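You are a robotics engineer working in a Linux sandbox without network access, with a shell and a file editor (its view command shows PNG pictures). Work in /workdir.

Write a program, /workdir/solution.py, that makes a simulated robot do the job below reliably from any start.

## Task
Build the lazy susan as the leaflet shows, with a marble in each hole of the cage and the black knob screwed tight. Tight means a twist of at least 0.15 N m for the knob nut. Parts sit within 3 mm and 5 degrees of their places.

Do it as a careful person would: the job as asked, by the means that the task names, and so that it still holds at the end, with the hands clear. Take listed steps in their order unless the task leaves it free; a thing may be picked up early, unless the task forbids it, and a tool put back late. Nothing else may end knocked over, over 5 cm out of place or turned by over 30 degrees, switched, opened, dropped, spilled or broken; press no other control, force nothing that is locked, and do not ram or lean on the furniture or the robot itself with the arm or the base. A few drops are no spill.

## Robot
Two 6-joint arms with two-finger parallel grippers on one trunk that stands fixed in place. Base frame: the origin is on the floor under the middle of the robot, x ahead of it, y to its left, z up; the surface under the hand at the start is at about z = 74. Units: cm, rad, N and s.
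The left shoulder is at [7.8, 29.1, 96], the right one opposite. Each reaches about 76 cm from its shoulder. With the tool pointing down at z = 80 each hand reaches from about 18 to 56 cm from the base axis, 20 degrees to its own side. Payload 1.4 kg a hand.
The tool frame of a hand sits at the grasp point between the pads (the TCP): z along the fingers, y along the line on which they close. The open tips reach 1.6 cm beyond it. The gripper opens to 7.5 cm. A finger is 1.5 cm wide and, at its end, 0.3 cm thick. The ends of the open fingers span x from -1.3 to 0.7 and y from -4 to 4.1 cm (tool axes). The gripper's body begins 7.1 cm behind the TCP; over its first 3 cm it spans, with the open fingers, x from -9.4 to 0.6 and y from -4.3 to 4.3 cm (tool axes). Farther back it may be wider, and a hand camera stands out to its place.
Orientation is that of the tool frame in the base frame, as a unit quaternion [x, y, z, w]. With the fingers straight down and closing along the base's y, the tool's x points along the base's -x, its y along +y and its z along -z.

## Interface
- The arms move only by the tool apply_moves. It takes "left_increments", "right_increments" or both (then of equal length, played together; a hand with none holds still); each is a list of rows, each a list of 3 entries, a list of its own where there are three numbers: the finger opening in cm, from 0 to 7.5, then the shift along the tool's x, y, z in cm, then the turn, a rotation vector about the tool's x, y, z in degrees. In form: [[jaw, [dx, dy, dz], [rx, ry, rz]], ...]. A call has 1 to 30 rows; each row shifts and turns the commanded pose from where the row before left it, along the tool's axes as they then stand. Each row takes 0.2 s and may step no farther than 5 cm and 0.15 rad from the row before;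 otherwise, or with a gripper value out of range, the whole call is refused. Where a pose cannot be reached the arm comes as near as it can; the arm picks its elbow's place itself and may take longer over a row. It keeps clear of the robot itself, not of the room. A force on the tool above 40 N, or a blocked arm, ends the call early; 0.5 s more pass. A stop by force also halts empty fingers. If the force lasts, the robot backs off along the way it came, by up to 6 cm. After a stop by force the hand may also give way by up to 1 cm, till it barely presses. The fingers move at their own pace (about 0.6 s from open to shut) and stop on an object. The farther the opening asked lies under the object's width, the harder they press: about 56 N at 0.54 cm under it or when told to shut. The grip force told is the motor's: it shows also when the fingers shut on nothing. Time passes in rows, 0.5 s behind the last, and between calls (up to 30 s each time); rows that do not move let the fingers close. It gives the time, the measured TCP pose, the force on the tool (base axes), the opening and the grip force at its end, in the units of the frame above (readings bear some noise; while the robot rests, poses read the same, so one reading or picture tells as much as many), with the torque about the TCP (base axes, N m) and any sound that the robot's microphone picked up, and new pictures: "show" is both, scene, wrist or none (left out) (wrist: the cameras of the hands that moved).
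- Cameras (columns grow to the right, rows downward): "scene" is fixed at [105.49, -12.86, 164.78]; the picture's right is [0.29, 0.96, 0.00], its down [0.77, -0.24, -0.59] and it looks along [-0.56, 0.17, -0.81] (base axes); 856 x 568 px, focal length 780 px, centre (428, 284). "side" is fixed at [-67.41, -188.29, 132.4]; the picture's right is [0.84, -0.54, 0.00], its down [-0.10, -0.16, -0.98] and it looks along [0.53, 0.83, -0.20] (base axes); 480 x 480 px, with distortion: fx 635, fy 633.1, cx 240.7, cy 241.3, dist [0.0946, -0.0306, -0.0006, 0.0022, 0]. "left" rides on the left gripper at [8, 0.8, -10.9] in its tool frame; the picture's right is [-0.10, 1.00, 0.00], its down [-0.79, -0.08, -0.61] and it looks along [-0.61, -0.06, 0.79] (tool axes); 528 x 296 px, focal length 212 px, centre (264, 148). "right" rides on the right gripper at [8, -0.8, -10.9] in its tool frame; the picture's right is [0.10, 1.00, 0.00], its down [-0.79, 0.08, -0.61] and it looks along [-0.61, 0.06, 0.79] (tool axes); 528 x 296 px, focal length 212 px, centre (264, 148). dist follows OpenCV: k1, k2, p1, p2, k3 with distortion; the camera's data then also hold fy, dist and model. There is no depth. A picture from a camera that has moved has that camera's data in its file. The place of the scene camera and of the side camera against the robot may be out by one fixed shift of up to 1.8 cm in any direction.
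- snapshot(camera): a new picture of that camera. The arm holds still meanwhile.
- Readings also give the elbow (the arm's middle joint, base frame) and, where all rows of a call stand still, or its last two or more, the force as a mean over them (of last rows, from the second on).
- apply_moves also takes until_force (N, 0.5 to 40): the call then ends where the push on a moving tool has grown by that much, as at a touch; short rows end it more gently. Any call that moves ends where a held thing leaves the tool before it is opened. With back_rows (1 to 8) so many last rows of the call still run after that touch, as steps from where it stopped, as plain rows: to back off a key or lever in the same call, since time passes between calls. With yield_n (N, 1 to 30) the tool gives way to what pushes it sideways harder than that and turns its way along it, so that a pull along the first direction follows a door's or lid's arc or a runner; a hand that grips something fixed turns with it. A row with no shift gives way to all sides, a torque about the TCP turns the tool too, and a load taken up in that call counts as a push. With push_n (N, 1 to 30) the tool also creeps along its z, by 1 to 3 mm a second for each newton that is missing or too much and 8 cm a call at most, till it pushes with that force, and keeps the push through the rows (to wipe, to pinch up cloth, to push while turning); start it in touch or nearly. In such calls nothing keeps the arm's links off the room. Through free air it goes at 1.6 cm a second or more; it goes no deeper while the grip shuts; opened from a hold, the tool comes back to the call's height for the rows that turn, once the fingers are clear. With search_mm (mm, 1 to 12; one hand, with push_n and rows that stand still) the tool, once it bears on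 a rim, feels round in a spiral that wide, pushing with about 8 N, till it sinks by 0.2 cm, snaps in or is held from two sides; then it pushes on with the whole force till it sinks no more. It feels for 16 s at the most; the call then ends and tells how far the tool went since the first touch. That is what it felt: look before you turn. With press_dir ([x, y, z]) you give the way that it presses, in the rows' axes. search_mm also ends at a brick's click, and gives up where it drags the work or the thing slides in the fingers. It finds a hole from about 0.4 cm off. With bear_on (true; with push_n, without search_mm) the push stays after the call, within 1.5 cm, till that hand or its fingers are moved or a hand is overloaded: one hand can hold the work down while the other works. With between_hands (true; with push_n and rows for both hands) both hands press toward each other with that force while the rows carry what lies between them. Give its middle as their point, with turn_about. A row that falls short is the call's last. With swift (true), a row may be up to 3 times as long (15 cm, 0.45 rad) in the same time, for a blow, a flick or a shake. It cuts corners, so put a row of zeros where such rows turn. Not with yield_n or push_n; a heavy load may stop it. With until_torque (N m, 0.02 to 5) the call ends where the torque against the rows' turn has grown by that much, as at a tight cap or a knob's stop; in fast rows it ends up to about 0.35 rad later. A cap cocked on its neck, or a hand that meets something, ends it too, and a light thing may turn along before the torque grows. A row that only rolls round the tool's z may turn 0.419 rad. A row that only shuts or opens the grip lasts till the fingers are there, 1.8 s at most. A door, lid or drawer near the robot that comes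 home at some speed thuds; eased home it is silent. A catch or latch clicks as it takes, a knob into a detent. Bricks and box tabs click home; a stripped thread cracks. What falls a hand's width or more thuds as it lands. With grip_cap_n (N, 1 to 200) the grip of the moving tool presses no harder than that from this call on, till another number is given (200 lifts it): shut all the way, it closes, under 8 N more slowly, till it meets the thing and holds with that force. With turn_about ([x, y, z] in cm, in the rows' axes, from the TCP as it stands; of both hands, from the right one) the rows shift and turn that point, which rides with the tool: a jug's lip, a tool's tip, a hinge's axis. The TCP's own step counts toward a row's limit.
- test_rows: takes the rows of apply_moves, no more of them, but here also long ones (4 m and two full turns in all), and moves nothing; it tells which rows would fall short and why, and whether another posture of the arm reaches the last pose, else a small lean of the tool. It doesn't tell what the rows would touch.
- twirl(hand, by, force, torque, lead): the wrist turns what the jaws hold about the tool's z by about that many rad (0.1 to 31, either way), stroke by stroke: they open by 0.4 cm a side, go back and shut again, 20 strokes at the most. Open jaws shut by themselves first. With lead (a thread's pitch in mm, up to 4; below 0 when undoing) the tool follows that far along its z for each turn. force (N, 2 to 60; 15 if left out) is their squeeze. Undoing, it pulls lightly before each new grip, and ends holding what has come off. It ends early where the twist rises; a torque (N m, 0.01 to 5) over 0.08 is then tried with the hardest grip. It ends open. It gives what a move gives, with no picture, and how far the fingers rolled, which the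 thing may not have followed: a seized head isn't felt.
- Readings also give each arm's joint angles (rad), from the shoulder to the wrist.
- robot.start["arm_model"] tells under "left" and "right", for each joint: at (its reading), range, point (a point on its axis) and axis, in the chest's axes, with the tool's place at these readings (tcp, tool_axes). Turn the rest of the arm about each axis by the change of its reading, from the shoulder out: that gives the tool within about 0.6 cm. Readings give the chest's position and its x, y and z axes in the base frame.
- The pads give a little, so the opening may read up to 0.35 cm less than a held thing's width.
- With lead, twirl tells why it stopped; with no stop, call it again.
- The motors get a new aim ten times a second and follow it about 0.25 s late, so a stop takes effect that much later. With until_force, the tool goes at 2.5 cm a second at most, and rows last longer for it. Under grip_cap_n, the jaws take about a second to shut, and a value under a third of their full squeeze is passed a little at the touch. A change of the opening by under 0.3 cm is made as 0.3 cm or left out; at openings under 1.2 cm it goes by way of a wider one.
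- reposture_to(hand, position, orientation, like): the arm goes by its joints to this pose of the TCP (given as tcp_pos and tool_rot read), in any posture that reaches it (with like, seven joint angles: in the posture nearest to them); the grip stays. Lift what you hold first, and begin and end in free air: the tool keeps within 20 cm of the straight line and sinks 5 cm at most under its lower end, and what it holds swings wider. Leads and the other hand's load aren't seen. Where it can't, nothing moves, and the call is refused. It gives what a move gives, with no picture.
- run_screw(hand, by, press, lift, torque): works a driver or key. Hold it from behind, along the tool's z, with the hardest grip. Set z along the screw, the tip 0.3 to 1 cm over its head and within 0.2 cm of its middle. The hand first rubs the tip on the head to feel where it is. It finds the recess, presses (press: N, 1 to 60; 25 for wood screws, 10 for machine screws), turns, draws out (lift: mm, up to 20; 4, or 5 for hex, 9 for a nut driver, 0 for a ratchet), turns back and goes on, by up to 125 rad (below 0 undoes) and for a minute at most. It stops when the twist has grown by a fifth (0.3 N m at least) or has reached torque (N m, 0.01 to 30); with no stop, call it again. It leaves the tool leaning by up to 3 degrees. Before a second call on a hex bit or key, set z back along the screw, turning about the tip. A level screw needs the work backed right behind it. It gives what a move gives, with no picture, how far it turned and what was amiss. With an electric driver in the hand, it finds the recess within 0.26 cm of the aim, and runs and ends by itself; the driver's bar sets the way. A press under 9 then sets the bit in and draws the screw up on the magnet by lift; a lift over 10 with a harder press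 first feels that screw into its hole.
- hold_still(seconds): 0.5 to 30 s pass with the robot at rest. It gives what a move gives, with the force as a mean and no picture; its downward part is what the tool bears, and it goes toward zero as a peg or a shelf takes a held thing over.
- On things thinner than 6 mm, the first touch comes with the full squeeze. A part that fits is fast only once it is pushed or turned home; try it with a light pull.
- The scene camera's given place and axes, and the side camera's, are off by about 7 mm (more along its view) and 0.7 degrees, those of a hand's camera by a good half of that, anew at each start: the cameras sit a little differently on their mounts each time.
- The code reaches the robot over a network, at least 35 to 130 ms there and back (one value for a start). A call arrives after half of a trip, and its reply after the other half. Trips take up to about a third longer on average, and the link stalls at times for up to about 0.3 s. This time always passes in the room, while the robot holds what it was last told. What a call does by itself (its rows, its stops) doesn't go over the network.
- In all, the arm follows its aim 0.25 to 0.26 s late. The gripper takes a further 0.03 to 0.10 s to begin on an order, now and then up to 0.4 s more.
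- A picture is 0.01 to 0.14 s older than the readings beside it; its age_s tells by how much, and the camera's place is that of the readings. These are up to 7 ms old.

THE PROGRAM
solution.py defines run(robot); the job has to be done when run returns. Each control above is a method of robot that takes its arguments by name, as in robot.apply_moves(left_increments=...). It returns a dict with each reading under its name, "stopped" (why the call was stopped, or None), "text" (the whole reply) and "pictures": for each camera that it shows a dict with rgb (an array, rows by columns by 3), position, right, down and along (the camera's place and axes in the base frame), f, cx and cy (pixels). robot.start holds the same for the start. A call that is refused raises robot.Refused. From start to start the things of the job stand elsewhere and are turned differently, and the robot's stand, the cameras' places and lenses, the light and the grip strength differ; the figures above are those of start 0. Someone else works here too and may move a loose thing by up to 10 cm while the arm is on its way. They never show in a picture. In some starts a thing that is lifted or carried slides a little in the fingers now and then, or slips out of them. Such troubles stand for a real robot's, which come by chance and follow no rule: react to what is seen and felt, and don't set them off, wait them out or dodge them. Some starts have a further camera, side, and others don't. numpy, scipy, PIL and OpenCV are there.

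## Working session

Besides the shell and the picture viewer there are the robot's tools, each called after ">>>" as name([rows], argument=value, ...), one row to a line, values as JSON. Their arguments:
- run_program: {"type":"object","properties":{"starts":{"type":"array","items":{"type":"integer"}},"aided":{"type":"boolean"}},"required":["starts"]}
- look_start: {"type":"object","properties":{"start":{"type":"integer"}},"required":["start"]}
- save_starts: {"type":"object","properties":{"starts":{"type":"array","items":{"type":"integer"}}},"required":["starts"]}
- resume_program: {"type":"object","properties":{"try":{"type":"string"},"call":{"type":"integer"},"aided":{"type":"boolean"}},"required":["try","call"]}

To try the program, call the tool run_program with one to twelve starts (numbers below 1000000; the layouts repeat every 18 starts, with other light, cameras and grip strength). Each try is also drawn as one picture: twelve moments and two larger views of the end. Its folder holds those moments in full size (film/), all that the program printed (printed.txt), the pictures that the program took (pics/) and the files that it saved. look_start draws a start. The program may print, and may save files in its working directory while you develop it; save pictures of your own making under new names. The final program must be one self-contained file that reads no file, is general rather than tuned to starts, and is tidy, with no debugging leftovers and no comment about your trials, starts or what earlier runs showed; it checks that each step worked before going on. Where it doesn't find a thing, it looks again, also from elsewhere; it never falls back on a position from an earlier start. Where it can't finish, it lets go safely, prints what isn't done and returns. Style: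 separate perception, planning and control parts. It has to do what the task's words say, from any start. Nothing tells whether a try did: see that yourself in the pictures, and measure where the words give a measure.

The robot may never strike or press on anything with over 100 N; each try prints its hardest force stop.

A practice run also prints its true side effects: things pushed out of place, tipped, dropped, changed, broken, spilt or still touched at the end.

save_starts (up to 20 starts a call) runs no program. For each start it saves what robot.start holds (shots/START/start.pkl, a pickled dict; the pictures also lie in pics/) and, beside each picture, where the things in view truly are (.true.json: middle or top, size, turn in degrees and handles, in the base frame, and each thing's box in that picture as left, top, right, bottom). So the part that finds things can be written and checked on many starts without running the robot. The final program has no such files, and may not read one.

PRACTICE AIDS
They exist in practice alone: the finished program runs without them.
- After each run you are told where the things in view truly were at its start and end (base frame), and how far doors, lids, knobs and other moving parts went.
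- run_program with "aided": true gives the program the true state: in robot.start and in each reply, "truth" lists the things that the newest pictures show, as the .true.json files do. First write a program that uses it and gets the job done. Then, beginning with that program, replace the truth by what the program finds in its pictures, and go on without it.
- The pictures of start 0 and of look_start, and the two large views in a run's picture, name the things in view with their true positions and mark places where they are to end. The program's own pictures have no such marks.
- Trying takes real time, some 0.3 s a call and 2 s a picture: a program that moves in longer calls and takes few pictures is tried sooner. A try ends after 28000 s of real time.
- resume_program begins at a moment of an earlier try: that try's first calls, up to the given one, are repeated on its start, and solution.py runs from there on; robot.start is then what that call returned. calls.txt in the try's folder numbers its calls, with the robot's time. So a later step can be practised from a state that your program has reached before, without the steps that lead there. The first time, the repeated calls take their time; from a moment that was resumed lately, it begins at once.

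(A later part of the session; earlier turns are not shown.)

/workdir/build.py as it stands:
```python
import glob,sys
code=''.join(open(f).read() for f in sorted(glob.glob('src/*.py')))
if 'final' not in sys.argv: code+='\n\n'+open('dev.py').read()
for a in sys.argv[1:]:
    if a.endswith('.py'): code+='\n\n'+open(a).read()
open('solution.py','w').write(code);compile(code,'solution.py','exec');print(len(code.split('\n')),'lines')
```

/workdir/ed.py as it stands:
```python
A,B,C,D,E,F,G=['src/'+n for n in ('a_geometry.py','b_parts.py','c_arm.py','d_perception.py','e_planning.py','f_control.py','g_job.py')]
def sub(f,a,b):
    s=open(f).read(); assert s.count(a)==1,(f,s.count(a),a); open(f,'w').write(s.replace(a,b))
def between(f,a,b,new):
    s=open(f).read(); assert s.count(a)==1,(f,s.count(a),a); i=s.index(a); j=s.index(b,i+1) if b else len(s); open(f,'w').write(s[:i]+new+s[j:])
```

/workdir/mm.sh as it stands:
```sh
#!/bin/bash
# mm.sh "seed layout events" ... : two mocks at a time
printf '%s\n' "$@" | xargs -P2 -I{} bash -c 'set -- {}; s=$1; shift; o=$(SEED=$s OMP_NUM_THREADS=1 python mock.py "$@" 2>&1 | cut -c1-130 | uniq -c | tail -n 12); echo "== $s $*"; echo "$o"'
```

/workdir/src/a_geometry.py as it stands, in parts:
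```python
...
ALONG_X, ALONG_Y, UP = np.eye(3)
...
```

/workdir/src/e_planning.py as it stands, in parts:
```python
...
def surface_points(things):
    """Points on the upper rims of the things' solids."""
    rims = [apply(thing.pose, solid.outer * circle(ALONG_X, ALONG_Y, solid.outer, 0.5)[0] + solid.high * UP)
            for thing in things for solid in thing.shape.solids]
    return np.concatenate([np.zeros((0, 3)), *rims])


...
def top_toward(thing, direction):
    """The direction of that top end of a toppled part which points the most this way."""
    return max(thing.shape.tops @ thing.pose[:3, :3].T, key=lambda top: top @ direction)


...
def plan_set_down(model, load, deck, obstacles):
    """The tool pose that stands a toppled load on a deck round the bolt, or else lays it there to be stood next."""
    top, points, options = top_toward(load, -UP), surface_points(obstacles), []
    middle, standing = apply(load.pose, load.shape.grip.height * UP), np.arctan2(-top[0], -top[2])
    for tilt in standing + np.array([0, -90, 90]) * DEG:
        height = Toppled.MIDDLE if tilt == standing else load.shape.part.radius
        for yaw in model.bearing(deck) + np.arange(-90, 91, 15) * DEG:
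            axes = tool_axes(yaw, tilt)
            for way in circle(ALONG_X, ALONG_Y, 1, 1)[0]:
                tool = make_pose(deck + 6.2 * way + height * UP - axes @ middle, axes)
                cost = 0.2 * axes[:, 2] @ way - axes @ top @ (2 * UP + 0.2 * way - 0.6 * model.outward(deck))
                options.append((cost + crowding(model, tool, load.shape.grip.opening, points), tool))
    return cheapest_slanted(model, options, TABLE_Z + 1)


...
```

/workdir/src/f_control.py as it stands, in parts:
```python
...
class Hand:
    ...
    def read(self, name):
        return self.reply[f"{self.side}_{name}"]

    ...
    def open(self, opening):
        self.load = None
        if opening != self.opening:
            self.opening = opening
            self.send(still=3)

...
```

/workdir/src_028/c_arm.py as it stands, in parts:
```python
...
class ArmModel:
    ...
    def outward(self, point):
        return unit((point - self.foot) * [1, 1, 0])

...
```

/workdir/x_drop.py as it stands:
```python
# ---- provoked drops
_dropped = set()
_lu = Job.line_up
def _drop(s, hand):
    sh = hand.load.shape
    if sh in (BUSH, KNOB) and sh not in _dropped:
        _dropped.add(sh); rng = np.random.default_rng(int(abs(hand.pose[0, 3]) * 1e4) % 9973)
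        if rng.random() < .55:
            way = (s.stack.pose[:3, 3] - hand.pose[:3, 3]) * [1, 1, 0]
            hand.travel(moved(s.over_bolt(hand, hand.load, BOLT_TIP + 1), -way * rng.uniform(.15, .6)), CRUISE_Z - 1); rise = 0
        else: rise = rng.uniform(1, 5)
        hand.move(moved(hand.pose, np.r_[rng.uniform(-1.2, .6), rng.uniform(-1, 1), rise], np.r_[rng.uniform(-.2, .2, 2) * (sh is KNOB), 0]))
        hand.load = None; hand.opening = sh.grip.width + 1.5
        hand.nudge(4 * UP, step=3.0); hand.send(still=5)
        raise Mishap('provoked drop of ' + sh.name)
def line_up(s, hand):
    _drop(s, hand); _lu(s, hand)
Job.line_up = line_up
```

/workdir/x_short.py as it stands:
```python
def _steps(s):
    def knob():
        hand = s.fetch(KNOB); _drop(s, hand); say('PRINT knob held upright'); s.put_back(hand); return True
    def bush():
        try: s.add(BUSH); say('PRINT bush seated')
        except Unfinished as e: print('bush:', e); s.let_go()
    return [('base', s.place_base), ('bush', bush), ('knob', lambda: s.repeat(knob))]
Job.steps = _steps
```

```bash
cd /workdir; cp src/e_planning.py /tmp/e0.py
for v in "0.2 0.6 0.3" "0.4 0.6 0.5" "0.2 0.6 0.6" "0.3 0.3 0.3"; do set -- $v
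python - <<EOF
s=open('/tmp/e0.py').read()
a="cost = 0.2 * axes[:, 2] @ way - axes @ top @ (2 * UP + 0.2 * way - 0.6 * model.outward(deck))"
assert a in s
s=s.replace(a,"cost = 0.2 * axes[:, 2] @ way - axes @ top @ (2 * UP + $1 * way - $2 * model.outward(deck)) - $3 * way @ model.outward(deck) * (tilt != standing)")
open('src/e_planning.py','w').write(s)
EOF
python build.py >/dev/null; echo == $v; OMP_NUM_THREADS=1 python tl.py 90 | head -4; done; cp /tmp/e0.py src/e_planning.py
```

```text
== 0.2 0.6 0.3
[(('b0', 'ok0'), 26), (('b0', 'ok1'), 4), (('k0', 'nograsp0'), 1), (('k0', 'ok0'), 32), (('k0', 'ok1'), 13), (('k0', 'ok2'), 2), (('k0', 'ok3'), 1), (('k1', 'ok1'), 10), (('k1', 'ok2'), 1)]
k0 nograsp0 [ 23. -19.  74.] []
== 0.4 0.6 0.5
[(('b0', 'ok0'), 26), (('b0', 'ok1'), 4), (('k0', 'loop'), 1), (('k0', 'nograsp0'), 1), (('k0', 'ok0'), 32), (('k0', 'ok1'), 12), (('k0', 'ok2'), 1), (('k0', 'ok3'), 2), (('k1', 'ok1'), 10), (('k1', 'ok3'), 1)]
k0 loop [ 44. -33.  74.] [(-16, [0.0, 6.0], 132), (40, [6.0, 2.0], 84), (0, [0.0, 6.0], 132)]
k0 nograsp0 [ 23. -19.  74.] []
== 0.2 0.6 0.6
[(('b0', 'ok0'), 26), (('b0', 'ok1'), 4), (('k0', 'loop'), 2), (('k0', 'nograsp0'), 1), (('k0', 'ok0'), 32), (('k0', 'ok1'), 12), (('k0', 'ok2'), 2), (('k1', 'ok1'), 7), (('k1', 'ok2'), 4)]
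k0 loop [ 32. -16.  74.] [(24, [4.0, 5.0], -126), (32, [4.0, -5.0], 129), (32, [4.0, 5.0], -126)]
k0 loop [ 26. -15.  74.] [(8, [0.0, 6.0], 143), (32, [4.0, -5.0], 128), (32, [4.0, 5.0], -127)]
k0 nograsp0 [ 23. -19.  74.] []
== 0.3 0.3 0.3
[(('b0', 'ok0'), 26), (('b0', 'ok1'), 4), (('k0', 'nograsp0'), 1), (('k0', 'ok0'), 32), (('k0', 'ok1'), 14), (('k0', 'ok2'), 2), (('k1', 'ok1'), 10), (('k1', 'ok2'), 1)]
k0 nograsp0 [ 23. -19.  74.] []
```

```bash
cd /workdir; python - <<'EOF'
from ed import *
sub(E,"""                cost = 0.2 * axes[:, 2] @ way - axes @ top @ (2 * UP + 0.2 * way - 0.6 * model.outward(deck))
""","""                cost = 0.2 * axes[:, 2] @ way - axes @ top @ (2 * UP + 0.3 * (way - outward))
                cost -= 0.3 * way @ outward * (tilt != standing)
""")
sub(E,"""    top, points, options = top_toward(load, -UP), surface_points(obstacles), []
""","""    top, outward, points, options = top_toward(load, -UP), model.outward(deck), surface_points(obstacles), []
""")
EOF
python build.py; OMP_NUM_THREADS=1 python tl.py 150; time ./mm.sh "1 0 slip:knob:lying" "2 5 slip:bush:lying"
```

```text
1980 lines
[(('b0', 'ok0'), 46), (('b0', 'ok1'), 4), (('k0', 'loop'), 1), (('k0', 'nograsp0'), 1), (('k0', 'ok0'), 53), (('k0', 'ok1'), 22), (('k0', 'ok2'), 4), (('k0', 'ok3'), 2), (('k1', 'ok1'), 15), (('k1', 'ok2'), 1), (('k1', 'ok3'), 1)]
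k0 nograsp0 [ 23. -19.  74.] []
k0 loop [ 28. -51.  74.] [(8, [-4.0, 5.0], 169), (24, [-4.0, -5.0], -170), (24, [-4.0, 5.0], 169)]
== 1 0 slip:knob:lying
      1   [slip] knob [ 41.1  -34.51  74.  ]
      1 Trying again: the knob slipped out of the fingers.
      1   [grip lying] skew 0.00 yaw 18 tilt -17
      1   [set down] knob [ 3.64 -0.16  5.7 ] [ 0.78 -0.63 -0.01]
      1   [grip lying] skew -0.03 yaw 139 tilt 32
      1   [set down] knob [-5.96 -1.88  5.4 ] [0.02 0.01 1.  ]
      1 The lazy susan is built.
      1 t 1119 calls 767 on: ['bu', 'ca', 'ma', 'ma', 'ma', 'ma', 'ma', 'ma', 'to', 'wa', 'kn'] base [29.98  0.02 74.  ] turn 2330
== 2 5 slip:bush:lying
      1   [slip] bush [ 62.51 -45.    74.  ]
      1 Trying again: the bush slipped out of the fingers.
      1   [grip lying] skew -0.57 yaw 24 tilt 40
      1   [set down] bush [-0.2  -6.25  2.  ] [0.02 0.01 1.  ]
      1 The lazy susan is built.
      1 t 1105 calls 753 on: ['bu', 'ca', 'ma', 'ma', 'ma', 'ma', 'ma', 'ma', 'to', 'wa', 'kn'] base [29.97 -6.02 74.  ] turn 2330
real	0m21.128s
user	0m40.803s
sys	0m0.299s
```

```bash
cd /workdir; rm -f say.txt log.pkl; python build.py x_drop.py x_short.py; cat dev.py | head -90
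```

```text
2010 lines
# ---- development hooks
import pickle, sys, time, traceback
np.set_printoptions(precision=2, suppress=True, linewidth=220)
_NAMES = {'base': 'turntable base', 'stack': 'turntable base', 'bush': 'bush', 'cage': 'marble cage', 'marble': 'marble', 'top': 'turntable top', 'washer': 'thick washer', 'knob': 'knob nut'}
_D = dict(views=[], fits=[], truth=[], t=0, calls=0, depth=0, job=None)
_F = open('say.txt', 'w')
def say(*a): print('%6.1f c%d' % (_D['t'], _D['calls']), *a, file=_F, flush=True)
def _caller(skip=('send', 'nudge', 'follow', 'w', '_caller', 'apply_moves', '<lambda>', '<genexpr>', '<listcomp>'), n=3):
    return '<'.join([f.name for f in traceback.extract_stack()[::-1] if f.name not in skip][:n])
def _truth(shape, pose, T=None):
    ts = [t for t in (T or _D['truth']) if t['name'] == _NAMES.get(shape.name)]
    if not ts: return ''
    h = 9.6 if shape.name == 'stack' else shape.height
    c = apply(pose, [0, 0, h / 2]); t = min(ts, key=lambda t: np.linalg.norm(c - t['centre']))
    return 'err %s tilt %s/%.1f' % (c - t['centre'], t['tilt'], lean_of(pose) / DEG)
class _Robot:
    def __init__(s, r): s.r = r; s.start = r.start; s.Refused = r.Refused
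    def apply_moves(s, **kw):
        rep = s.r.apply_moves(**kw); side = 'left' if 'left_increments' in kw else 'right'; rows = kw[side + '_increments']
        _D['t'] = rep['time_s']; _D['calls'] += 1
        if rep.get('pictures') and 'truth' in rep: _D['truth'] = rep['truth']
        h = [h for h in _D['job'].hands if h.side == side][0]; old = h.reply; h.reply = rep
        extra = [l for l in rep['text'].split('\n') if not l.startswith(('left_', 'right_', 'chest', 'time', 'right j', 'left j', 'truth', 'taken'))]
        P = h.pose
        say(' .', side[0], _caller(), 'n', len(rows), 'p', P[:3, 3], 'yt %.0f %.0f' % (yaw_of(P) / DEG, np.arccos(-P[2, 2]) / DEG), 'lag', difference(h.reading, h.aim)[:3], 'F', np.array(rep[side + '_ft_force']), 'Tz', rep[side + '_torque'][2], 'w', rep[side + '_grip_width'], ' '.join(extra)[:300])
        extra = [l for l in extra if not l.startswith('stops so far')]
        if extra: say('EXTRA', ' | '.join(extra)[:400])
        h.reply = old
        return rep
_look = Hand.look
def look(s, *a, **k):
    v = _look(s, *a, **k); p = s.reply['pictures'][s.side]; v.index = len(_D['views'])
    _D['views'].append(dict(jpg=cv2.imencode('.png', p['rgb'])[1], f=p['f'], cx=p['cx'], cy=p['cy'], camera=v.camera, doubt=v.doubt, tool=v.tool, opening=v.opening, side=s.side, truth=s.reply.get('truth'), tag=_caller(('look', '_caller')), t=_D['t'], call=_D['calls'], joints=s.joints, reading=s.reading))
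    say('LOOK', v.index, s.side, _D['views'][-1]['tag']); return v
Hand.look = look
def _plain(x):
    if isinstance(x, Toppled): return ('P', x.name, TOPPLED[BUSH if x.name == 'bush' else KNOB].index(x))
    if isinstance(x, Shape): return ('S', x.name, [tuple(s) for s in x.solids], [(type(f).__name__, tuple(f)) for f in x.features], x.paint and tuple(x.paint), x.silhouette)
    if isinstance(x, Thing): return ('T', _plain(x.shape), *x[1:])
    if isinstance(x, (list, tuple)): return [_plain(y) for y in x]
    return None if callable(x) else x
def _wrap(name):
    f = globals()[name]
    def w(view, *a, **k):
        _D['depth'] += 1; t0 = time.process_time()
        try: r = f(view, *a, **k)
        finally: _D['depth'] -= 1
        if (_D['depth'] == 0 or name == 'scan') and not _D.get('quiet'):
            _D['fits'].append((view.index, name, _plain(a), {q: _plain(x) for q, x in k.items()}, _plain(r)))
            sh = a[0] if isinstance(a[0], Shape) else a[0].shape
            if not r and name != 'scan': say('FIT', view.index, name, sh.name, 'NONE')
            for x in (r if isinstance(r, list) else [r] if r else []):
                P = view.tool @ x.pose if name == 'measure_load' else x.pose
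                say('FIT', view.index, name, sh.name + ('~%.0f' % (heading(P[:3, 0]) / DEG) if isinstance(sh, Toppled) and sh.tops[0][0] else '~~' if isinstance(sh, Toppled) else ''), P[:3, 3], 'sup %.2f' % x.support, 'sd', np.sqrt(np.diag(x.covariance))[:3], _truth(sh, P), ('moved %s %s' % (difference(x.pose, a[0].pose)[:3], difference(x.pose, a[0].pose)[3:] / DEG)) if name == 'measure_load' else '', '%.1fs' % (time.process_time() - t0))
        return r
    globals()[name] = w
for _n in ('recognise', 'scan', 'find_again', 'measure_load'): _wrap(_n)
_init = Job.__init__
def _jinit(s, r): _init(s, r); _D['job'] = s
Job.__init__ = _jinit
_print = print
def print(*a, **k):
    if 'file' not in k: say('PRINT', *a)
    _print(*a, **k)
_run = run
def run(robot):
    t0 = time.time()
    try: _run(_Robot(robot))
    except Exception: say(traceback.format_exc()); _print(traceback.format_exc()[-600:])
    finally:
        say('END real %.0f cpu %.0f views %d' % (time.time() - t0, time.process_time(), len(_D['views'])))
        for h in _D['job'].hands: say('ERRORS', h.side, h.model.errors[:10] / DEG, h.model.errors[10:13], h.model.errors[13:16] / DEG, h.model.errors[16:19], h.model.errors[19:] / DEG, h.model.origin, difference(h.model.mount, h.given_mount)[:3])
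        pickle.dump(dict(views=_D['views'], fits=_D['fits']), open('log.pkl', 'wb'))
_fs = find_stance
def find_stance(views, part, place):
    t0 = time.process_time(); _D['depth'] += 1; _D['quiet'] = True
    try: r = _fs(views, part, place)
    finally: _D['depth'] -= 1; _D['quiet'] = False
    _D['fits'].append((-1, 'stance', [v.index for v in views], dict(part=part.name, place=place), _plain(r)))
    ts = [t for v in views for t in _D['views'][v.index]['truth'] or [] if t['name'] == _NAMES[part.name]]
    say('STANCE', [v.index for v in views], part.name, 'at', place, 'NONE' if not r else '%d %s hd %.0f lean %.0f sup %.2f' % (stances(part).index(r.shape), r.pose[:3, 3], heading(r.pose[:3, 0]) / DEG, lean_of(r.pose) / DEG, r.support), ts and 'true %s tilt %s' % (ts[0]['centre'], ts[0]['tilt']), '%.1fs' % (time.process_time() - t0))
    return r
```

>>> run_program(starts=[3006,3007,3008,3009,3010,3011,3012,3013,3014,3015,3016,3017], aided=true)

```text
start 3006: the program ran to its end; ended at 1117 s after 530 calls; force stops 0; side effects: none; picture: runs/031_start3006/film.png
truly, at the start (base frame, cm): turntable base middle [58.5, 1.1, 78.8], turned 116.0 degrees; bush middle [65.5, -37.0, 77.3], turned -90.0 degrees; marble cage middle [62.0, -25.0, 75.6], turned -90.0 degrees; marble middle [39.0, -21.0, 75.1], turned -37.0 degrees; marble middle [50.5, -24.8, 75.9], turned 180.0 degrees; marble middle [46.9, -29.3, 76.2], turned 177.0 degrees; marble middle [46.3, -8.0, 75.1], turned -118.0 degrees; marble middle [45.7, -20.0, 75.9], turned 170.0 degrees; marble middle [37.2, -30.7, 75.1], turned 83.0 degrees; turntable top middle [54.4, 31.0, 76.2], turned -80.0 degrees; thick washer middle [58.0, -37.0, 75.0], turned -90.0 degrees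; knob nut middle [44.1, -36.5, 76.6], turned 71.0 degrees; yellow t-shirt middle [51.7, -58.7, 76.3], its own corners (two of the hem, then the upper outer ends) [[53.7, -67.5, 74.2], [59.6, -60.5, 75.5], [60.5, -53.1, 75.1], [41.6, -62.1, 74.1]], the middle of its top edge [55.0, -47.9, 75.4], 24% lying open; marble tray middle [56.5, -28.5, 75.0], turned -90.0 degrees; turntable tray middle [54.4, 31.0, 74.7], turned -80.0 degrees
truly, at the end (base frame, cm): turntable base middle [32.0, -0.1, 78.8], turned 116.0 degrees; bush middle [32.0, -0.1, 78.7], turned -35.0 degrees; marble cage middle [62.0, -25.0, 75.6], turned -90.0 degrees; marble middle [39.0, -21.0, 75.1], turned -37.0 degrees; marble middle [50.5, -24.8, 75.9], turned 180.0 degrees; marble middle [46.9, -29.3, 76.2], turned 177.0 degrees; marble middle [46.3, -8.0, 75.1], turned -118.0 degrees; marble middle [45.7, -20.0, 75.9], turned 170.0 degrees; marble middle [37.2, -30.7, 75.1], turned 83.0 degrees; turntable top middle [54.4, 31.0, 76.2], turned -80.0 degrees; thick washer middle [58.0, -37.0, 75.0], turned -90.0 degrees; knob nut middle [34.9, -4.5, 77.7], turned 51.0 degrees; turntable tray middle [54.4, 31.0, 74.7], turned -80.0 degrees; marble tray middle [56.5, -28.5, 75.0], turned -90.0 degrees; yellow t-shirt middle [51.7, -58.7, 76.3], its own corners (two of the hem, then the upper outer ends) [[53.7, -67.5, 74.2], [59.6, -60.5, 75.5], [60.5, -53.1, 75.1], [41.6, -62.1, 74.1]], the middle of its top edge [55.0, -47.9, 75.4], 24% lying open
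Trying again: provoked drop of bush.
Trying again: provoked drop of knob.
Trying again: the fingers didn't close on the knob.
Stopped: no knob is to be found within reach. Not done: knob.

start 3007: the program ran to its end; ended at 1011 s after 516 calls; force stops 0; side effects: none; picture: runs/031_start3007/film.png
truly, at the start (base frame, cm): turntable base middle [57.0, -15.5, 78.8], turned -13.0 degrees; bush middle [65.5, -52.0, 77.3], turned -90.0 degrees; marble cage middle [62.0, -40.0, 75.6], turned -90.0 degrees; marble middle [46.5, -34.7, 76.2], turned 140.0 degrees; marble middle [50.5, -39.8, 75.9], turned 180.0 degrees; marble middle [26.8, -47.5, 75.1], turned -53.0 degrees; marble middle [39.6, -31.2, 75.1], turned 158.0 degrees; marble middle [27.0, -34.2, 75.1], turned 49.0 degrees; marble middle [45.6, -46.5, 76.2], turned 98.0 degrees; turntable top middle [54.4, 12.7, 76.2], turned -94.0 degrees; thick washer middle [58.0, -52.0, 75.0], turned -90.0 degrees; knob nut middle [41.5, -57.1, 76.0], turned 119.0 degrees; turntable tray middle [54.4, 12.7, 74.7], turned -94.0 degrees; marble tray middle [56.5, -43.5, 75.0], turned -90.0 degrees; yellow t-shirt middle [51.7, -73.7, 76.3], its own corners (two of the hem, then the upper outer ends) [[53.7, -82.5, 74.2], [59.6, -75.5, 75.5], [60.5, -68.1, 75.1], [41.6, -77.1, 74.1]], the middle of its top edge [55.0, -62.9, 75.4], 24% lying open
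truly, at the end (base frame, cm): turntable base middle [30.7, -3.7, 78.8], turned -13.0 degrees; bush middle [40.8, -18.1, 75.0], turned 42.0 degrees; marble cage middle [62.0, -40.0, 75.6], turned -90.0 degrees; marble middle [46.5, -34.7, 76.2], turned 140.0 degrees; marble middle [50.5, -39.8, 75.9], turned 180.0 degrees; marble middle [26.8, -47.5, 75.1], turned -53.0 degrees; marble middle [39.6, -31.2, 75.1], turned 159.0 degrees; marble middle [27.0, -34.2, 75.1], turned 49.0 degrees; marble middle [45.6, -46.5, 76.2], turned 98.0 degrees; turntable top middle [54.4, 12.7, 76.2], turned -94.0 degrees; thick washer middle [58.0, -52.0, 75.0], turned -90.0 degrees; knob nut middle [30.5, -10.3, 78.0], turned -33.0 degrees; marble tray middle [56.5, -43.5, 75.0], turned -90.0 degrees; turntable tray middle [54.4, 12.7, 74.7], turned -94.0 degrees
Trying again: provoked drop of bush.
bush: no bush is to be found within reach
Trying again: provoked drop of knob.
The lazy susan is built.

start 3008: the program ran to its end; ended at 2350 s after 1173 calls; force stops 0; side effects: none; picture: runs/031_start3008/film.png
truly, at the start (base frame, cm): turntable base middle [54.6, -2.6, 78.8], turned 75.0 degrees; bush middle [65.5, -42.0, 77.3], turned -90.0 degrees; marble cage middle [62.0, -30.0, 75.6], turned -90.0 degrees; marble middle [50.5, -29.8, 75.9], turned 26.0 degrees; marble middle [34.3, -21.1, 75.1], turned 138.0 degrees; marble middle [44.0, -36.3, 76.2], turned -2.0 degrees; marble middle [45.7, -25.0, 75.9], turned 180.0 degrees; marble middle [45.7, -29.8, 75.9], turned 60.0 degrees; marble middle [43.9, -42.3, 75.7], turned -169.0 degrees; turntable top middle [54.3, 26.8, 76.2], turned -84.0 degrees; thick washer middle [58.0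, -42.0, 75.0], turned -90.0 degrees; knob nut middle [25.7, -32.9, 76.0], turned -84.0 degrees; yellow t-shirt middle [51.7, -63.7, 76.3], its own corners (two of the hem, then the upper outer ends) [[53.7, -72.5, 74.2], [59.6, -65.5, 75.5], [60.5, -58.1, 75.1], [41.6, -67.1, 74.1]], the middle of its top edge [55.0, -52.9, 75.4], 24% lying open; turntable tray middle [54.3, 26.8, 74.7], turned -84.0 degrees; marble tray middle [56.5, -33.5, 75.0], turned -90.0 degrees
truly, at the end (base frame, cm): turntable base middle [29.9, -2.0, 78.8], turned 76.0 degrees; bush middle [27.3, -4.9, 77.0], turned -158.0 degrees; marble cage middle [62.0, -30.0, 75.6], turned -90.0 degrees; marble middle [50.5, -29.8, 75.9], turned 26.0 degrees; marble middle [34.3, -21.1, 75.1], turned 138.0 degrees; marble middle [44.0, -36.3, 76.2], turned -2.0 degrees; marble middle [45.7, -25.0, 75.9], turned 180.0 degrees; marble middle [45.7, -29.8, 75.9], turned 60.0 degrees; marble middle [43.9, -42.3, 75.7], turned -169.0 degrees; turntable top middle [54.3, 26.8, 76.2], turned -84.0 degrees; thick washer middle [58.0, -42.0, 75.0], turned -90.0 degrees; knob nut middle [29.7, 4.0, 78.0], turned 20.0 degrees; turntable tray middle [54.3, 26.8, 74.7], turned -84.0 degrees; marble tray middle [56.5, -33.5, 75.0], turned -90.0 degrees; yellow t-shirt middle [51.7, -63.7, 76.3], its own corners (two of the hem, then the upper outer ends) [[53.7, -72.5, 74.2], [59.6, -65.5, 75.5], [60.5, -58.1, 75.1], [41.6, -67.1, 74.1]], the middle of its top edge [55.0, -52.9, 75.4], 24% lying open
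Trying again: provoked drop of bush.
Trying again: the fingers didn't close on the bush.
Trying again: the fingers met something beside the bush.
bush: no bush is to be found within reach
Trying again: provoked drop of knob.
The lazy susan is built.

start 3009: the program ran to its end; ended at 1070 s after 562 calls; force stops 0; side effects: none; picture: runs/031_start3009/film.png
truly, at the start (base frame, cm): turntable base middle [54.8, 4.0, 78.8], turned -92.0 degrees; bush middle [65.5, -32.0, 77.3], turned -90.0 degrees; marble cage middle [62.0, -20.0, 75.6], turned -90.0 degrees; marble middle [48.3, -6.1, 75.1], turned 22.0 degrees; marble middle [39.0, -21.1, 75.1], turned 83.0 degrees; marble middle [34.7, -27.4, 75.1], turned 162.0 degrees; marble middle [49.8, -20.2, 76.2], turned -67.0 degrees; marble middle [45.7, -19.8, 75.9], turned -180.0 degrees; marble middle [52.0, -31.4, 75.7], turned 81.0 degrees; turntable top middle [54.9, 34.3, 76.2], turned -90.0 degrees; thick washer middle [58.0, -32.0, 75.0], turned -90.0 degrees; knob nut middle [43.8, -31.5, 76.6], turned -10.0 degrees; yellow t-shirt middle [51.7, -53.6, 76.3], its own corners (two of the hem, then the upper outer ends) [[53.7, -62.5, 74.2], [59.6, -55.5, 75.5], [60.5, -48.1, 75.1], [41.6, -57.1, 74.1]], the middle of its top edge [55.0, -42.9, 75.4], 24% lying open; turntable tray middle [54.9, 34.3, 74.7], turned -90.0 degrees; marble tray middle [56.5, -23.5, 75.0], turned -90.0 degrees
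truly, at the end (base frame, cm): turntable base middle [31.1, -1.2, 78.8], turned -93.0 degrees; bush middle [28.2, -5.7, 77.0], turned -133.0 degrees; marble cage middle [65.3, -20.8, 75.6], turned -90.0 degrees; marble middle [48.3, -6.1, 75.1], turned 22.0 degrees; marble middle [23.9, -28.9, 75.1], turned 147.0 degrees; marble middle [34.7, -27.4, 75.1], turned 162.0 degrees; marble middle [51.6, -20.5, 76.2], turned -86.0 degrees; marble middle [48.7, -20.0, 75.9], turned -179.0 degrees; marble middle [53.7, -31.9, 75.7], turned 78.0 degrees; turntable top middle [54.9, 34.3, 76.2], turned -90.0 degrees; thick washer middle [60.4, -32.6, 75.0], turned -92.0 degrees; knob nut middle [31.3, 4.7, 78.0], turned 64.0 degrees; turntable tray middle [54.9, 34.3, 74.7], turned -90.0 degrees; yellow t-shirt middle [51.7, -53.6, 76.3], its own corners (two of the hem, then the upper outer ends) [[53.7, -62.5, 74.2], [59.6, -55.5, 75.5], [60.5, -48.1, 75.1], [41.6, -57.1, 74.1]], the middle of its top edge [55.0, -42.9, 75.4], 24% lying open; marble tray middle [59.4, -24.1, 75.0], turned -92.0 degrees
Trying again: provoked drop of bush.
Trying again: the bush slipped out of the fingers.
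Trying again: the fingers didn't close on the bush.
Trying again: the fingers didn't close on the bush.
Trying again: the fingers met something beside the bush.
Trying again: the fingers met something beside the bush.
bush: 6 attempts weren't enough
Trying again: provoked drop of knob.
The lazy susan is built.

start 3010: the program ran to its end; ended at 706 s after 386 calls; force stops 0; side effects: none; picture: runs/031_start3010/film.png
truly, at the start (base frame, cm): turntable base middle [57.5, -4.9, 78.8], turned -87.0 degrees; bush middle [65.5, -42.0, 77.3], turned -90.0 degrees; marble cage middle [62.0, -30.0, 75.6], turned -90.0 degrees; marble middle [50.5, -25.0, 75.9], turned 180.0 degrees; marble middle [50.5, -29.8, 75.9], turned 180.0 degrees; marble middle [31.3, -34.4, 75.1], turned -133.0 degrees; marble middle [39.7, -28.3, 75.1], turned 171.0 degrees; marble middle [45.7, -25.0, 75.9], turned 17.0 degrees; marble middle [48.2, -47.4, 75.1], turned 77.0 degrees; turntable top middle [54.9, 27.2, 76.2], turned -84.0 degrees; thick washer middle [58.0, -42.0, 75.0], turned -90.0 degrees; knob nut middle [43.9, -39.1, 76.6], turned -5.0 degrees; turntable tray middle [54.9, 27.2, 74.7], turned -84.0 degrees; yellow t-shirt middle [51.7, -63.7, 76.3], its own corners (two of the hem, then the upper outer ends) [[53.7, -72.5, 74.2], [59.6, -65.5, 75.5], [60.5, -58.1, 75.1], [41.6, -67.1, 74.1]], the middle of its top edge [55.0, -52.9, 75.4], 24% lying open; marble tray middle [56.5, -33.5, 75.0], turned -90.0 degrees
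truly, at the end (base frame, cm): turntable base middle [29.5, -0.1, 78.8], turned -86.0 degrees; bush middle [29.5, -0.1, 78.7], turned -5.0 degrees; marble cage middle [62.0, -30.0, 75.6], turned -90.0 degrees; marble middle [50.5, -25.0, 75.9], turned 180.0 degrees; marble middle [50.5, -29.8, 75.9], turned 180.0 degrees; marble middle [31.3, -34.4, 75.1], turned -133.0 degrees; marble middle [39.7, -28.3, 75.1], turned 171.0 degrees; marble middle [45.7, -25.0, 75.9], turned 17.0 degrees; marble middle [48.2, -47.4, 75.1], turned 77.0 degrees; turntable top middle [54.9, 27.2, 76.2], turned -84.0 degrees; thick washer middle [58.0, -42.0, 75.0], turned -90.0 degrees; knob nut middle [33.6, 5.2, 78.0], turned -108.0 degrees; marble tray middle [56.5, -33.5, 75.0], turned -90.0 degrees; turntable tray middle [54.9, 27.2, 74.7], turned -84.0 degrees
Trying again: provoked drop of bush.
Trying again: provoked drop of knob.
The lazy susan is built.

start 3011: the program ran to its end; ended at 577 s after 320 calls; force stops 0; side effects: none; picture: runs/031_start3011/film.png
truly, at the start (base frame, cm): turntable base middle [50.6, -5.1, 78.8], turned 15.0 degrees; bush middle [65.5, -47.0, 77.3], turned -90.0 degrees; marble cage middle [62.0, -35.0, 75.6], turned -90.0 degrees; marble middle [39.6, -36.8, 75.1], turned 2.0 degrees; marble middle [50.5, -34.8, 75.9], turned 180.0 degrees; marble middle [52.1, -47.8, 75.7], turned -16.0 degrees; marble middle [40.2, -31.6, 75.1], turned -56.0 degrees; marble middle [50.9, -28.6, 76.2], turned -11.0 degrees; marble middle [45.8, -48.2, 75.7], turned -53.0 degrees; turntable top middle [54.7, 23.6, 76.2], turned -94.0 degrees; thick washer middle [58.0, -47.0, 75.0], turned -90.0 degrees; knob nut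 middle [23.6, -38.8, 76.0], turned 166.0 degrees; turntable tray middle [54.7, 23.6, 74.7], turned -94.0 degrees; yellow t-shirt middle [51.7, -68.7, 76.3], its own corners (two of the hem, then the upper outer ends) [[53.7, -77.5, 74.2], [59.6, -70.5, 75.5], [60.5, -63.1, 75.1], [41.6, -72.1, 74.1]], the middle of its top edge [55.0, -57.9, 75.4], 24% lying open; marble tray middle [56.5, -38.5, 75.0], turned -90.0 degrees
truly, at the end (base frame, cm): turntable base middle [30.2, 0.4, 78.8], turned 15.0 degrees; bush middle [30.1, 0.3, 78.7], turned -113.0 degrees; marble cage middle [62.0, -35.0, 75.6], turned -90.0 degrees; marble middle [39.6, -36.8, 75.1], turned 2.0 degrees; marble middle [50.5, -34.8, 75.9], turned 180.0 degrees; marble middle [52.1, -47.8, 75.7], turned -16.0 degrees; marble middle [40.2, -31.6, 75.1], turned -56.0 degrees; marble middle [50.9, -28.6, 76.2], turned -11.0 degrees; marble middle [45.8, -48.2, 75.7], turned -53.0 degrees; turntable top middle [54.7, 23.6, 76.2], turned -94.0 degrees; thick washer middle [58.0, -47.0, 75.0], turned -90.0 degrees; knob nut middle [24.7, -21.4, 76.0], turned -82.0 degrees; marble tray middle [56.5, -38.5, 75.0], turned -90.0 degrees; turntable tray middle [54.7, 23.6, 74.7], turned -94.0 degrees
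Trying again: provoked drop of bush.
Trying again: provoked drop of knob.
The lazy susan is built.

start 3012: the program ran to its end; ended at 749 s after 431 calls; force stops 0; side effects: none; picture: runs/031_start3012/film.png
truly, at the start (base frame, cm): turntable base middle [48.9, -0.5, 78.8], turned 87.0 degrees; bush middle [65.5, -37.0, 77.3], turned -90.0 degrees; marble cage middle [62.0, -25.0, 75.6], turned -90.0 degrees; marble middle [47.2, -18.4, 76.2], turned 60.0 degrees; marble middle [39.5, -24.5, 75.1], turned 52.0 degrees; marble middle [43.7, -33.7, 75.7], turned -77.0 degrees; marble middle [39.4, -16.9, 75.1], turned -1.0 degrees; marble middle [45.7, -24.8, 75.9], turned 180.0 degrees; marble middle [50.8, -38.8, 75.7], turned 109.0 degrees; turntable top middle [54.4, 31.2, 76.2], turned -94.0 degrees; thick washer middle [58.0, -37.0, 75.0], turned -90.0 degrees; knob nut middle [36.1, -42.3, 76.0], turned -118.0 degrees; yellow t-shirt middle [51.7, -58.7, 76.3], its own corners (two of the hem, then the upper outer ends) [[53.7, -67.5, 74.2], [59.6, -60.5, 75.5], [60.5, -53.1, 75.1], [41.6, -62.1, 74.1]], the middle of its top edge [55.0, -47.9, 75.4], 24% lying open; turntable tray middle [54.4, 31.2, 74.7], turned -94.0 degrees; marble tray middle [56.5, -28.5, 75.0], turned -90.0 degrees
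truly, at the end (base frame, cm): turntable base middle [29.7, 0.7, 78.8], turned 87.0 degrees; bush middle [29.7, 0.7, 78.7], turned -166.0 degrees; marble cage middle [62.0, -25.0, 75.6], turned -90.0 degrees; marble middle [56.4, -17.8, 75.7], turned 158.0 degrees; marble middle [39.5, -24.5, 75.1], turned 52.0 degrees; marble middle [43.7, -33.7, 75.7], turned -77.0 degrees; marble middle [39.4, -16.9, 75.1], turned -1.0 degrees; marble middle [45.7, -24.8, 75.9], turned 180.0 degrees; marble middle [50.8, -38.8, 75.7], turned 109.0 degrees; turntable top middle [54.4, 31.2, 76.2], turned -94.0 degrees; thick washer middle [58.0, -37.0, 75.0], turned -90.0 degrees; knob nut middle [34.4, -5.3, 78.0], turned 51.0 degrees; turntable tray middle [54.4, 31.2, 74.7], turned -94.0 degrees; marble tray middle [56.5, -28.5, 75.0], turned -90.0 degrees; yellow t-shirt middle [51.7, -58.7, 76.3], its own corners (two of the hem, then the upper outer ends) [[53.7, -67.5, 74.2], [59.6, -60.5, 75.5], [60.5, -53.1, 75.1], [41.6, -62.1, 74.1]], the middle of its top edge [55.0, -47.9, 75.4], 24% lying open
Trying again: provoked drop of bush.
Trying again: provoked drop of knob.
The lazy susan is built.

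start 3013: the program ran to its end; ended at 696 s after 392 calls; force stops 0; side effects: none; picture: runs/031_start3013/film.png
truly, at the start (base frame, cm): turntable base middle [59.2, 4.8, 78.8], turned -167.0 degrees; bush middle [65.5, -32.0, 77.3], turned -90.0 degrees; marble cage middle [62.0, -20.0, 75.6], turned -90.0 degrees; marble middle [50.5, -15.0, 75.9], turned 180.0 degrees; marble middle [50.5, -19.8, 75.9], turned 180.0 degrees; marble middle [50.5, -24.6, 75.9], turned 180.0 degrees; marble middle [46.0, -12.9, 76.2], turned -93.0 degrees; marble middle [39.3, -19.2, 75.1], turned 152.0 degrees; marble middle [39.5, -24.1, 75.1], turned -76.0 degrees; turntable top middle [56.7, 34.6, 76.2], turned -89.0 degrees; thick washer middle [58.0, -32.0, 75.0], turned -90.0 degrees; knob nut middle [45.8, -32.3, 76.6], turned 3.0 degrees; yellow t-shirt middle [51.7, -53.7, 76.3], its own corners (two of the hem, then the upper outer ends) [[53.7, -62.5, 74.2], [59.6, -55.5, 75.5], [60.5, -48.1, 75.1], [41.6, -57.1, 74.1]], the middle of its top edge [55.0, -42.9, 75.4], 24% lying open; turntable tray middle [56.7, 34.6, 74.7], turned -89.0 degrees
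truly, at the end (base frame, cm): turntable base middle [31.6, 0.1, 78.8], turned -170.0 degrees; bush middle [31.5, 0.1, 78.7], turned -10.0 degrees; marble cage middle [62.0, -20.0, 75.6], turned -90.0 degrees; marble middle [50.5, -15.0, 75.9], turned 180.0 degrees; marble middle [50.5, -19.8, 75.9], turned 180.0 degrees; marble middle [50.5, -24.6, 75.9], turned 180.0 degrees; marble middle [46.0, -12.9, 76.2], turned -93.0 degrees; marble middle [39.3, -19.2, 75.1], turned 152.0 degrees; marble middle [39.5, -24.1, 75.1], turned -76.0 degrees; turntable top middle [56.7, 34.6, 76.2], turned -89.0 degrees; thick washer middle [58.0, -32.0, 75.0], turned -90.0 degrees; knob nut middle [31.4, -6.0, 78.0], turned -116.0 degrees; turntable tray middle [56.7, 34.6, 74.7], turned -89.0 degrees; marble tray middle [56.5, -23.5, 75.0], turned -90.0 degrees; yellow t-shirt middle [51.7, -53.7, 76.3], its own corners (two of the hem, then the upper outer ends) [[53.7, -62.5, 74.2], [59.6, -55.5, 75.5], [60.5, -48.1, 75.1], [41.6, -57.1, 74.1]], the middle of its top edge [54.2, -43.1, 75.0], 24% lying open
Trying again: provoked drop of bush.
Trying again: provoked drop of knob.
The lazy susan is built.

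start 3014: the program ran to its end; ended at 720 s after 402 calls; force stops 0; side effects: none; picture: runs/031_start3014/film.png
truly, at the start (base frame, cm): turntable base middle [52.0, 1.0, 78.8], turned 101.0 degrees; bush middle [65.5, -37.0, 77.3], turned -90.0 degrees; marble cage middle [62.0, -25.0, 75.6], turned -90.0 degrees; marble middle [44.0, -22.4, 76.2], turned 0.0 degrees; marble middle [39.1, -24.8, 75.1], turned 130.0 degrees; marble middle [52.4, -38.7, 75.7], turned -9.0 degrees; marble middle [39.5, -19.7, 75.1], turned 46.0 degrees; marble middle [48.5, -24.4, 76.2], turned 165.0 degrees; marble middle [36.0, -29.8, 75.1], turned 53.0 degrees; turntable top middle [54.1, 27.3, 76.2], turned -90.0 degrees; thick washer middle [58.0, -37.0, 75.0], turned -90.0 degrees; knob nut middle [34.5, -36.5, 76.0], turned 99.0 degrees; turntable tray middle [54.1, 27.3, 74.7], turned -90.0 degrees; marble tray middle [56.5, -28.5, 75.0], turned -90.0 degrees
truly, at the end (base frame, cm): turntable base middle [30.6, 0.7, 78.8], turned 99.0 degrees; bush middle [30.6, 0.6, 78.7], turned -75.0 degrees; marble cage middle [62.0, -25.0, 75.6], turned -90.0 degrees; marble middle [44.0, -22.4, 76.2], turned 0.0 degrees; marble middle [39.1, -24.8, 75.1], turned 130.0 degrees; marble middle [52.4, -38.7, 75.7], turned -9.0 degrees; marble middle [39.5, -19.7, 75.1], turned 46.0 degrees; marble middle [48.5, -24.4, 76.2], turned 165.0 degrees; marble middle [36.0, -29.8, 75.1], turned 53.0 degrees; turntable top middle [54.1, 27.3, 76.2], turned -90.0 degrees; thick washer middle [58.0, -37.0, 75.0], turned -90.0 degrees; knob nut middle [30.9, 6.9, 78.0], turned -136.0 degrees; turntable tray middle [54.1, 27.3, 74.7], turned -90.0 degrees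; marble tray middle [56.5, -28.5, 75.0], turned -90.0 degrees; yellow t-shirt middle [51.7, -58.7, 76.3], its own corners (two of the hem, then the upper outer ends) [[53.7, -67.5, 74.2], [59.6, -60.5, 75.5], [60.5, -53.1, 75.1], [41.6, -62.1, 74.1]], the middle of its top edge [55.0, -47.9, 75.4], 24% lying open
Trying again: provoked drop of bush.
Trying again: provoked drop of knob.
The lazy susan is built.

start 3015: the program ran to its end; ended at 974 s after 530 calls; force stops 0; side effects: none; picture: runs/031_start3015/film.png
truly, at the start (base frame, cm): turntable base middle [57.3, -5.7, 78.8], turned 22.0 degrees; bush middle [65.5, -42.0, 77.3], turned -90.0 degrees; marble cage middle [62.0, -30.0, 75.6], turned -90.0 degrees; marble middle [46.0, -23.4, 76.2], turned 63.0 degrees; marble middle [51.0, -28.8, 76.2], turned -160.0 degrees; marble middle [39.2, -32.5, 75.1], turned -87.0 degrees; marble middle [39.5, -20.1, 75.1], turned 41.0 degrees; marble middle [45.7, -29.8, 75.9], turned 180.0 degrees; marble middle [50.5, -38.6, 75.7], turned -68.0 degrees; turntable top middle [55.4, 22.1, 76.2], turned -85.0 degrees; thick washer middle [58.0, -42.0, 75.0], turned -90.0 degrees; knob nut middle [44.6, -47.2, 76.0], turned -59.0 degrees; turntable tray middle [55.4, 22.1, 74.7], turned -85.0 degrees; yellow t-shirt middle [51.7, -63.7, 76.3], its own corners (two of the hem, then the upper outer ends) [[53.7, -72.5, 74.2], [59.6, -65.5, 75.5], [60.5, -58.1, 75.1], [41.6, -67.1, 74.1]], the middle of its top edge [55.0, -52.9, 75.4], 24% lying open; marble tray middle [56.5, -33.5, 75.0], turned -90.0 degrees
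truly, at the end (base frame, cm): turntable base middle [31.3, -0.8, 78.8], turned 22.0 degrees; bush middle [31.3, -0.8, 78.7], turned -24.0 degrees; marble cage middle [62.3, -29.7, 75.6], turned -92.0 degrees; marble middle [46.0, -23.4, 76.2], turned 63.0 degrees; marble middle [51.0, -28.8, 76.2], turned -160.0 degrees; marble middle [39.2, -32.5, 75.1], turned -87.0 degrees; marble middle [39.5, -20.1, 75.1], turned 41.0 degrees; marble middle [45.7, -29.8, 75.9], turned 180.0 degrees; marble middle [50.5, -38.6, 75.7], turned -68.0 degrees; turntable top middle [55.4, 22.1, 76.2], turned -85.0 degrees; thick washer middle [58.0, -42.0, 75.0], turned -90.0 degrees; knob nut middle [32.1, 5.0, 78.0], turned -14.0 degrees; marble tray middle [56.5, -33.5, 75.0], turned -90.0 degrees; turntable tray middle [55.4, 22.1, 74.7], turned -85.0 degrees
Trying again: provoked drop of bush.
Trying again: the fingers didn't close on the bush.
Trying again: provoked drop of knob.
The lazy susan is built.

start 3016: the program ran to its end; ended at 1340 s after 658 calls; force stops 0; side effects: none; picture: runs/031_start3016/film.png
truly, at the start (base frame, cm): turntable base middle [47.4, -6.3, 78.8], turned -161.0 degrees; bush middle [65.5, -42.0, 77.3], turned -90.0 degrees; marble cage middle [62.0, -30.0, 75.6], turned -90.0 degrees; marble middle [50.5, -25.0, 75.9], turned 180.0 degrees; marble middle [36.2, -21.3, 75.1], turned 49.0 degrees; marble middle [39.3, -40.2, 75.1], turned 164.0 degrees; marble middle [39.2, -27.2, 75.1], turned -65.0 degrees; marble middle [48.6, -29.2, 76.2], turned 110.0 degrees; marble middle [50.5, -34.6, 75.9], turned 27.0 degrees; turntable top middle [55.1, 27.1, 76.2], turned -88.0 degrees; thick washer middle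 [58.0, -42.0, 75.0], turned -90.0 degrees; knob nut middle [51.0, -44.0, 76.6], turned 149.0 degrees; turntable tray middle [55.1, 27.1, 74.7], turned -88.0 degrees; yellow t-shirt middle [51.7, -63.7, 76.3], its own corners (two of the hem, then the upper outer ends) [[53.7, -72.5, 74.2], [59.6, -65.5, 75.5], [60.5, -58.1, 75.1], [41.6, -67.1, 74.1]], the middle of its top edge [55.0, -52.9, 75.4], 24% lying open
truly, at the end (base frame, cm): turntable base middle [30.1, -0.2, 78.8], turned -162.0 degrees; bush middle [70.1, 12.6, 75.0], turned -124.0 degrees; marble cage middle [66.3, -31.1, 75.6], turned -87.0 degrees; marble middle [54.7, -26.7, 75.9], turned -176.0 degrees; marble middle [36.2, -21.3, 75.1], turned 49.0 degrees; marble middle [39.3, -40.2, 75.1], turned 164.0 degrees; marble middle [39.2, -27.2, 75.1], turned -65.0 degrees; marble middle [51.7, -31.2, 76.2], turned 108.0 degrees; marble middle [55.2, -36.2, 75.9], turned 30.0 degrees; turntable top middle [55.1, 27.1, 76.2], turned -88.0 degrees; thick washer middle [63.0, -43.3, 75.0], turned -87.0 degrees; knob nut middle [56.6, -45.8, 76.6], turned 154.0 degrees; turntable tray middle [55.1, 27.1, 74.7], turned -88.0 degrees; marble tray middle [61.1, -34.9, 75.0], turned -87.0 degrees; yellow t-shirt middle [51.7, -63.7, 76.3], its own corners (two of the hem, then the upper outer ends) [[53.7, -72.5, 74.2], [59.6, -65.5, 75.5], [60.5, -58.1, 75.1], [41.6, -67.1, 74.1]], the middle of its top edge [55.0, -52.9, 75.4], 24% lying open
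Trying again: provoked drop of bush.
Trying again: the fingers didn't close on the bush.
Trying again: the fingers didn't close on the bush.
Trying again: the fingers didn't close on the bush.
Trying again: the fingers didn't close on the bush.
Trying again: the fingers didn't close on the bush.
bush: 6 attempts weren't enough
Trying again: a pose is out of the right arm's reach.
The lazy susan is built.

start 3017: the program ran to its end; ended at 607 s after 346 calls; force stops 0; side effects: none; picture: runs/031_start3017/film.png
truly, at the start (base frame, cm): turntable base middle [58.7, -8.1, 78.8], turned 95.0 degrees; bush middle [65.5, -42.0, 77.3], turned -90.0 degrees; marble cage middle [62.0, -30.0, 75.6], turned -90.0 degrees; marble middle [49.7, -32.4, 76.2], turned -30.0 degrees; marble middle [45.2, -25.9, 76.2], turned 49.0 degrees; marble middle [51.5, -52.0, 75.1], turned -167.0 degrees; marble middle [39.1, -29.1, 75.1], turned -67.0 degrees; marble middle [39.4, -22.9, 75.1], turned 82.0 degrees; marble middle [31.5, -45.2, 75.1], turned -135.0 degrees; turntable top middle [54.0, 25.2, 76.2], turned -89.0 degrees; thick washer middle [58.0, -42.0, 75.0], turned -90.0 degrees; knob nut middle [39.6, -39.2, 76.0], turned -1.0 degrees; turntable tray middle [54.0, 25.2, 74.7], turned -89.0 degrees; yellow t-shirt middle [51.7, -63.7, 76.3], its own corners (two of the hem, then the upper outer ends) [[53.7, -72.5, 74.2], [59.6, -65.5, 75.5], [60.5, -58.1, 75.1], [41.6, -67.1, 74.1]], the middle of its top edge [55.0, -52.9, 75.4], 24% lying open
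truly, at the end (base frame, cm): turntable base middle [31.1, 0.1, 78.8], turned 97.0 degrees; bush middle [31.1, 0.1, 78.7], turned -44.0 degrees; marble cage middle [62.0, -30.0, 75.6], turned -90.0 degrees; marble middle [49.7, -32.4, 76.2], turned -30.0 degrees; marble middle [45.2, -25.9, 76.2], turned 49.0 degrees; marble middle [51.5, -52.0, 75.1], turned -167.0 degrees; marble middle [39.1, -29.1, 75.1], turned -67.0 degrees; marble middle [39.4, -22.9, 75.1], turned 82.0 degrees; marble middle [31.5, -45.2, 75.1], turned -135.0 degrees; turntable top middle [54.0, 25.2, 76.2], turned -89.0 degrees; thick washer middle [58.0, -42.0, 75.0], turned -90.0 degrees; knob nut middle [38.1, -3.0, 78.0], turned 162.0 degrees; turntable tray middle [54.0, 25.2, 74.7], turned -89.0 degrees; marble tray middle [56.5, -33.5, 75.0], turned -90.0 degrees; yellow t-shirt middle [51.7, -63.7, 76.3], its own corners (two of the hem, then the upper outer ends) [[53.7, -72.5, 74.2], [59.6, -65.5, 75.5], [60.5, -58.1, 75.1], [41.6, -67.1, 74.1]], the middle of its top edge [55.0, -52.9, 75.4], 24% lying open
Trying again: provoked drop of bush.
Trying again: provoked drop of knob.
The lazy susan is built.
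```

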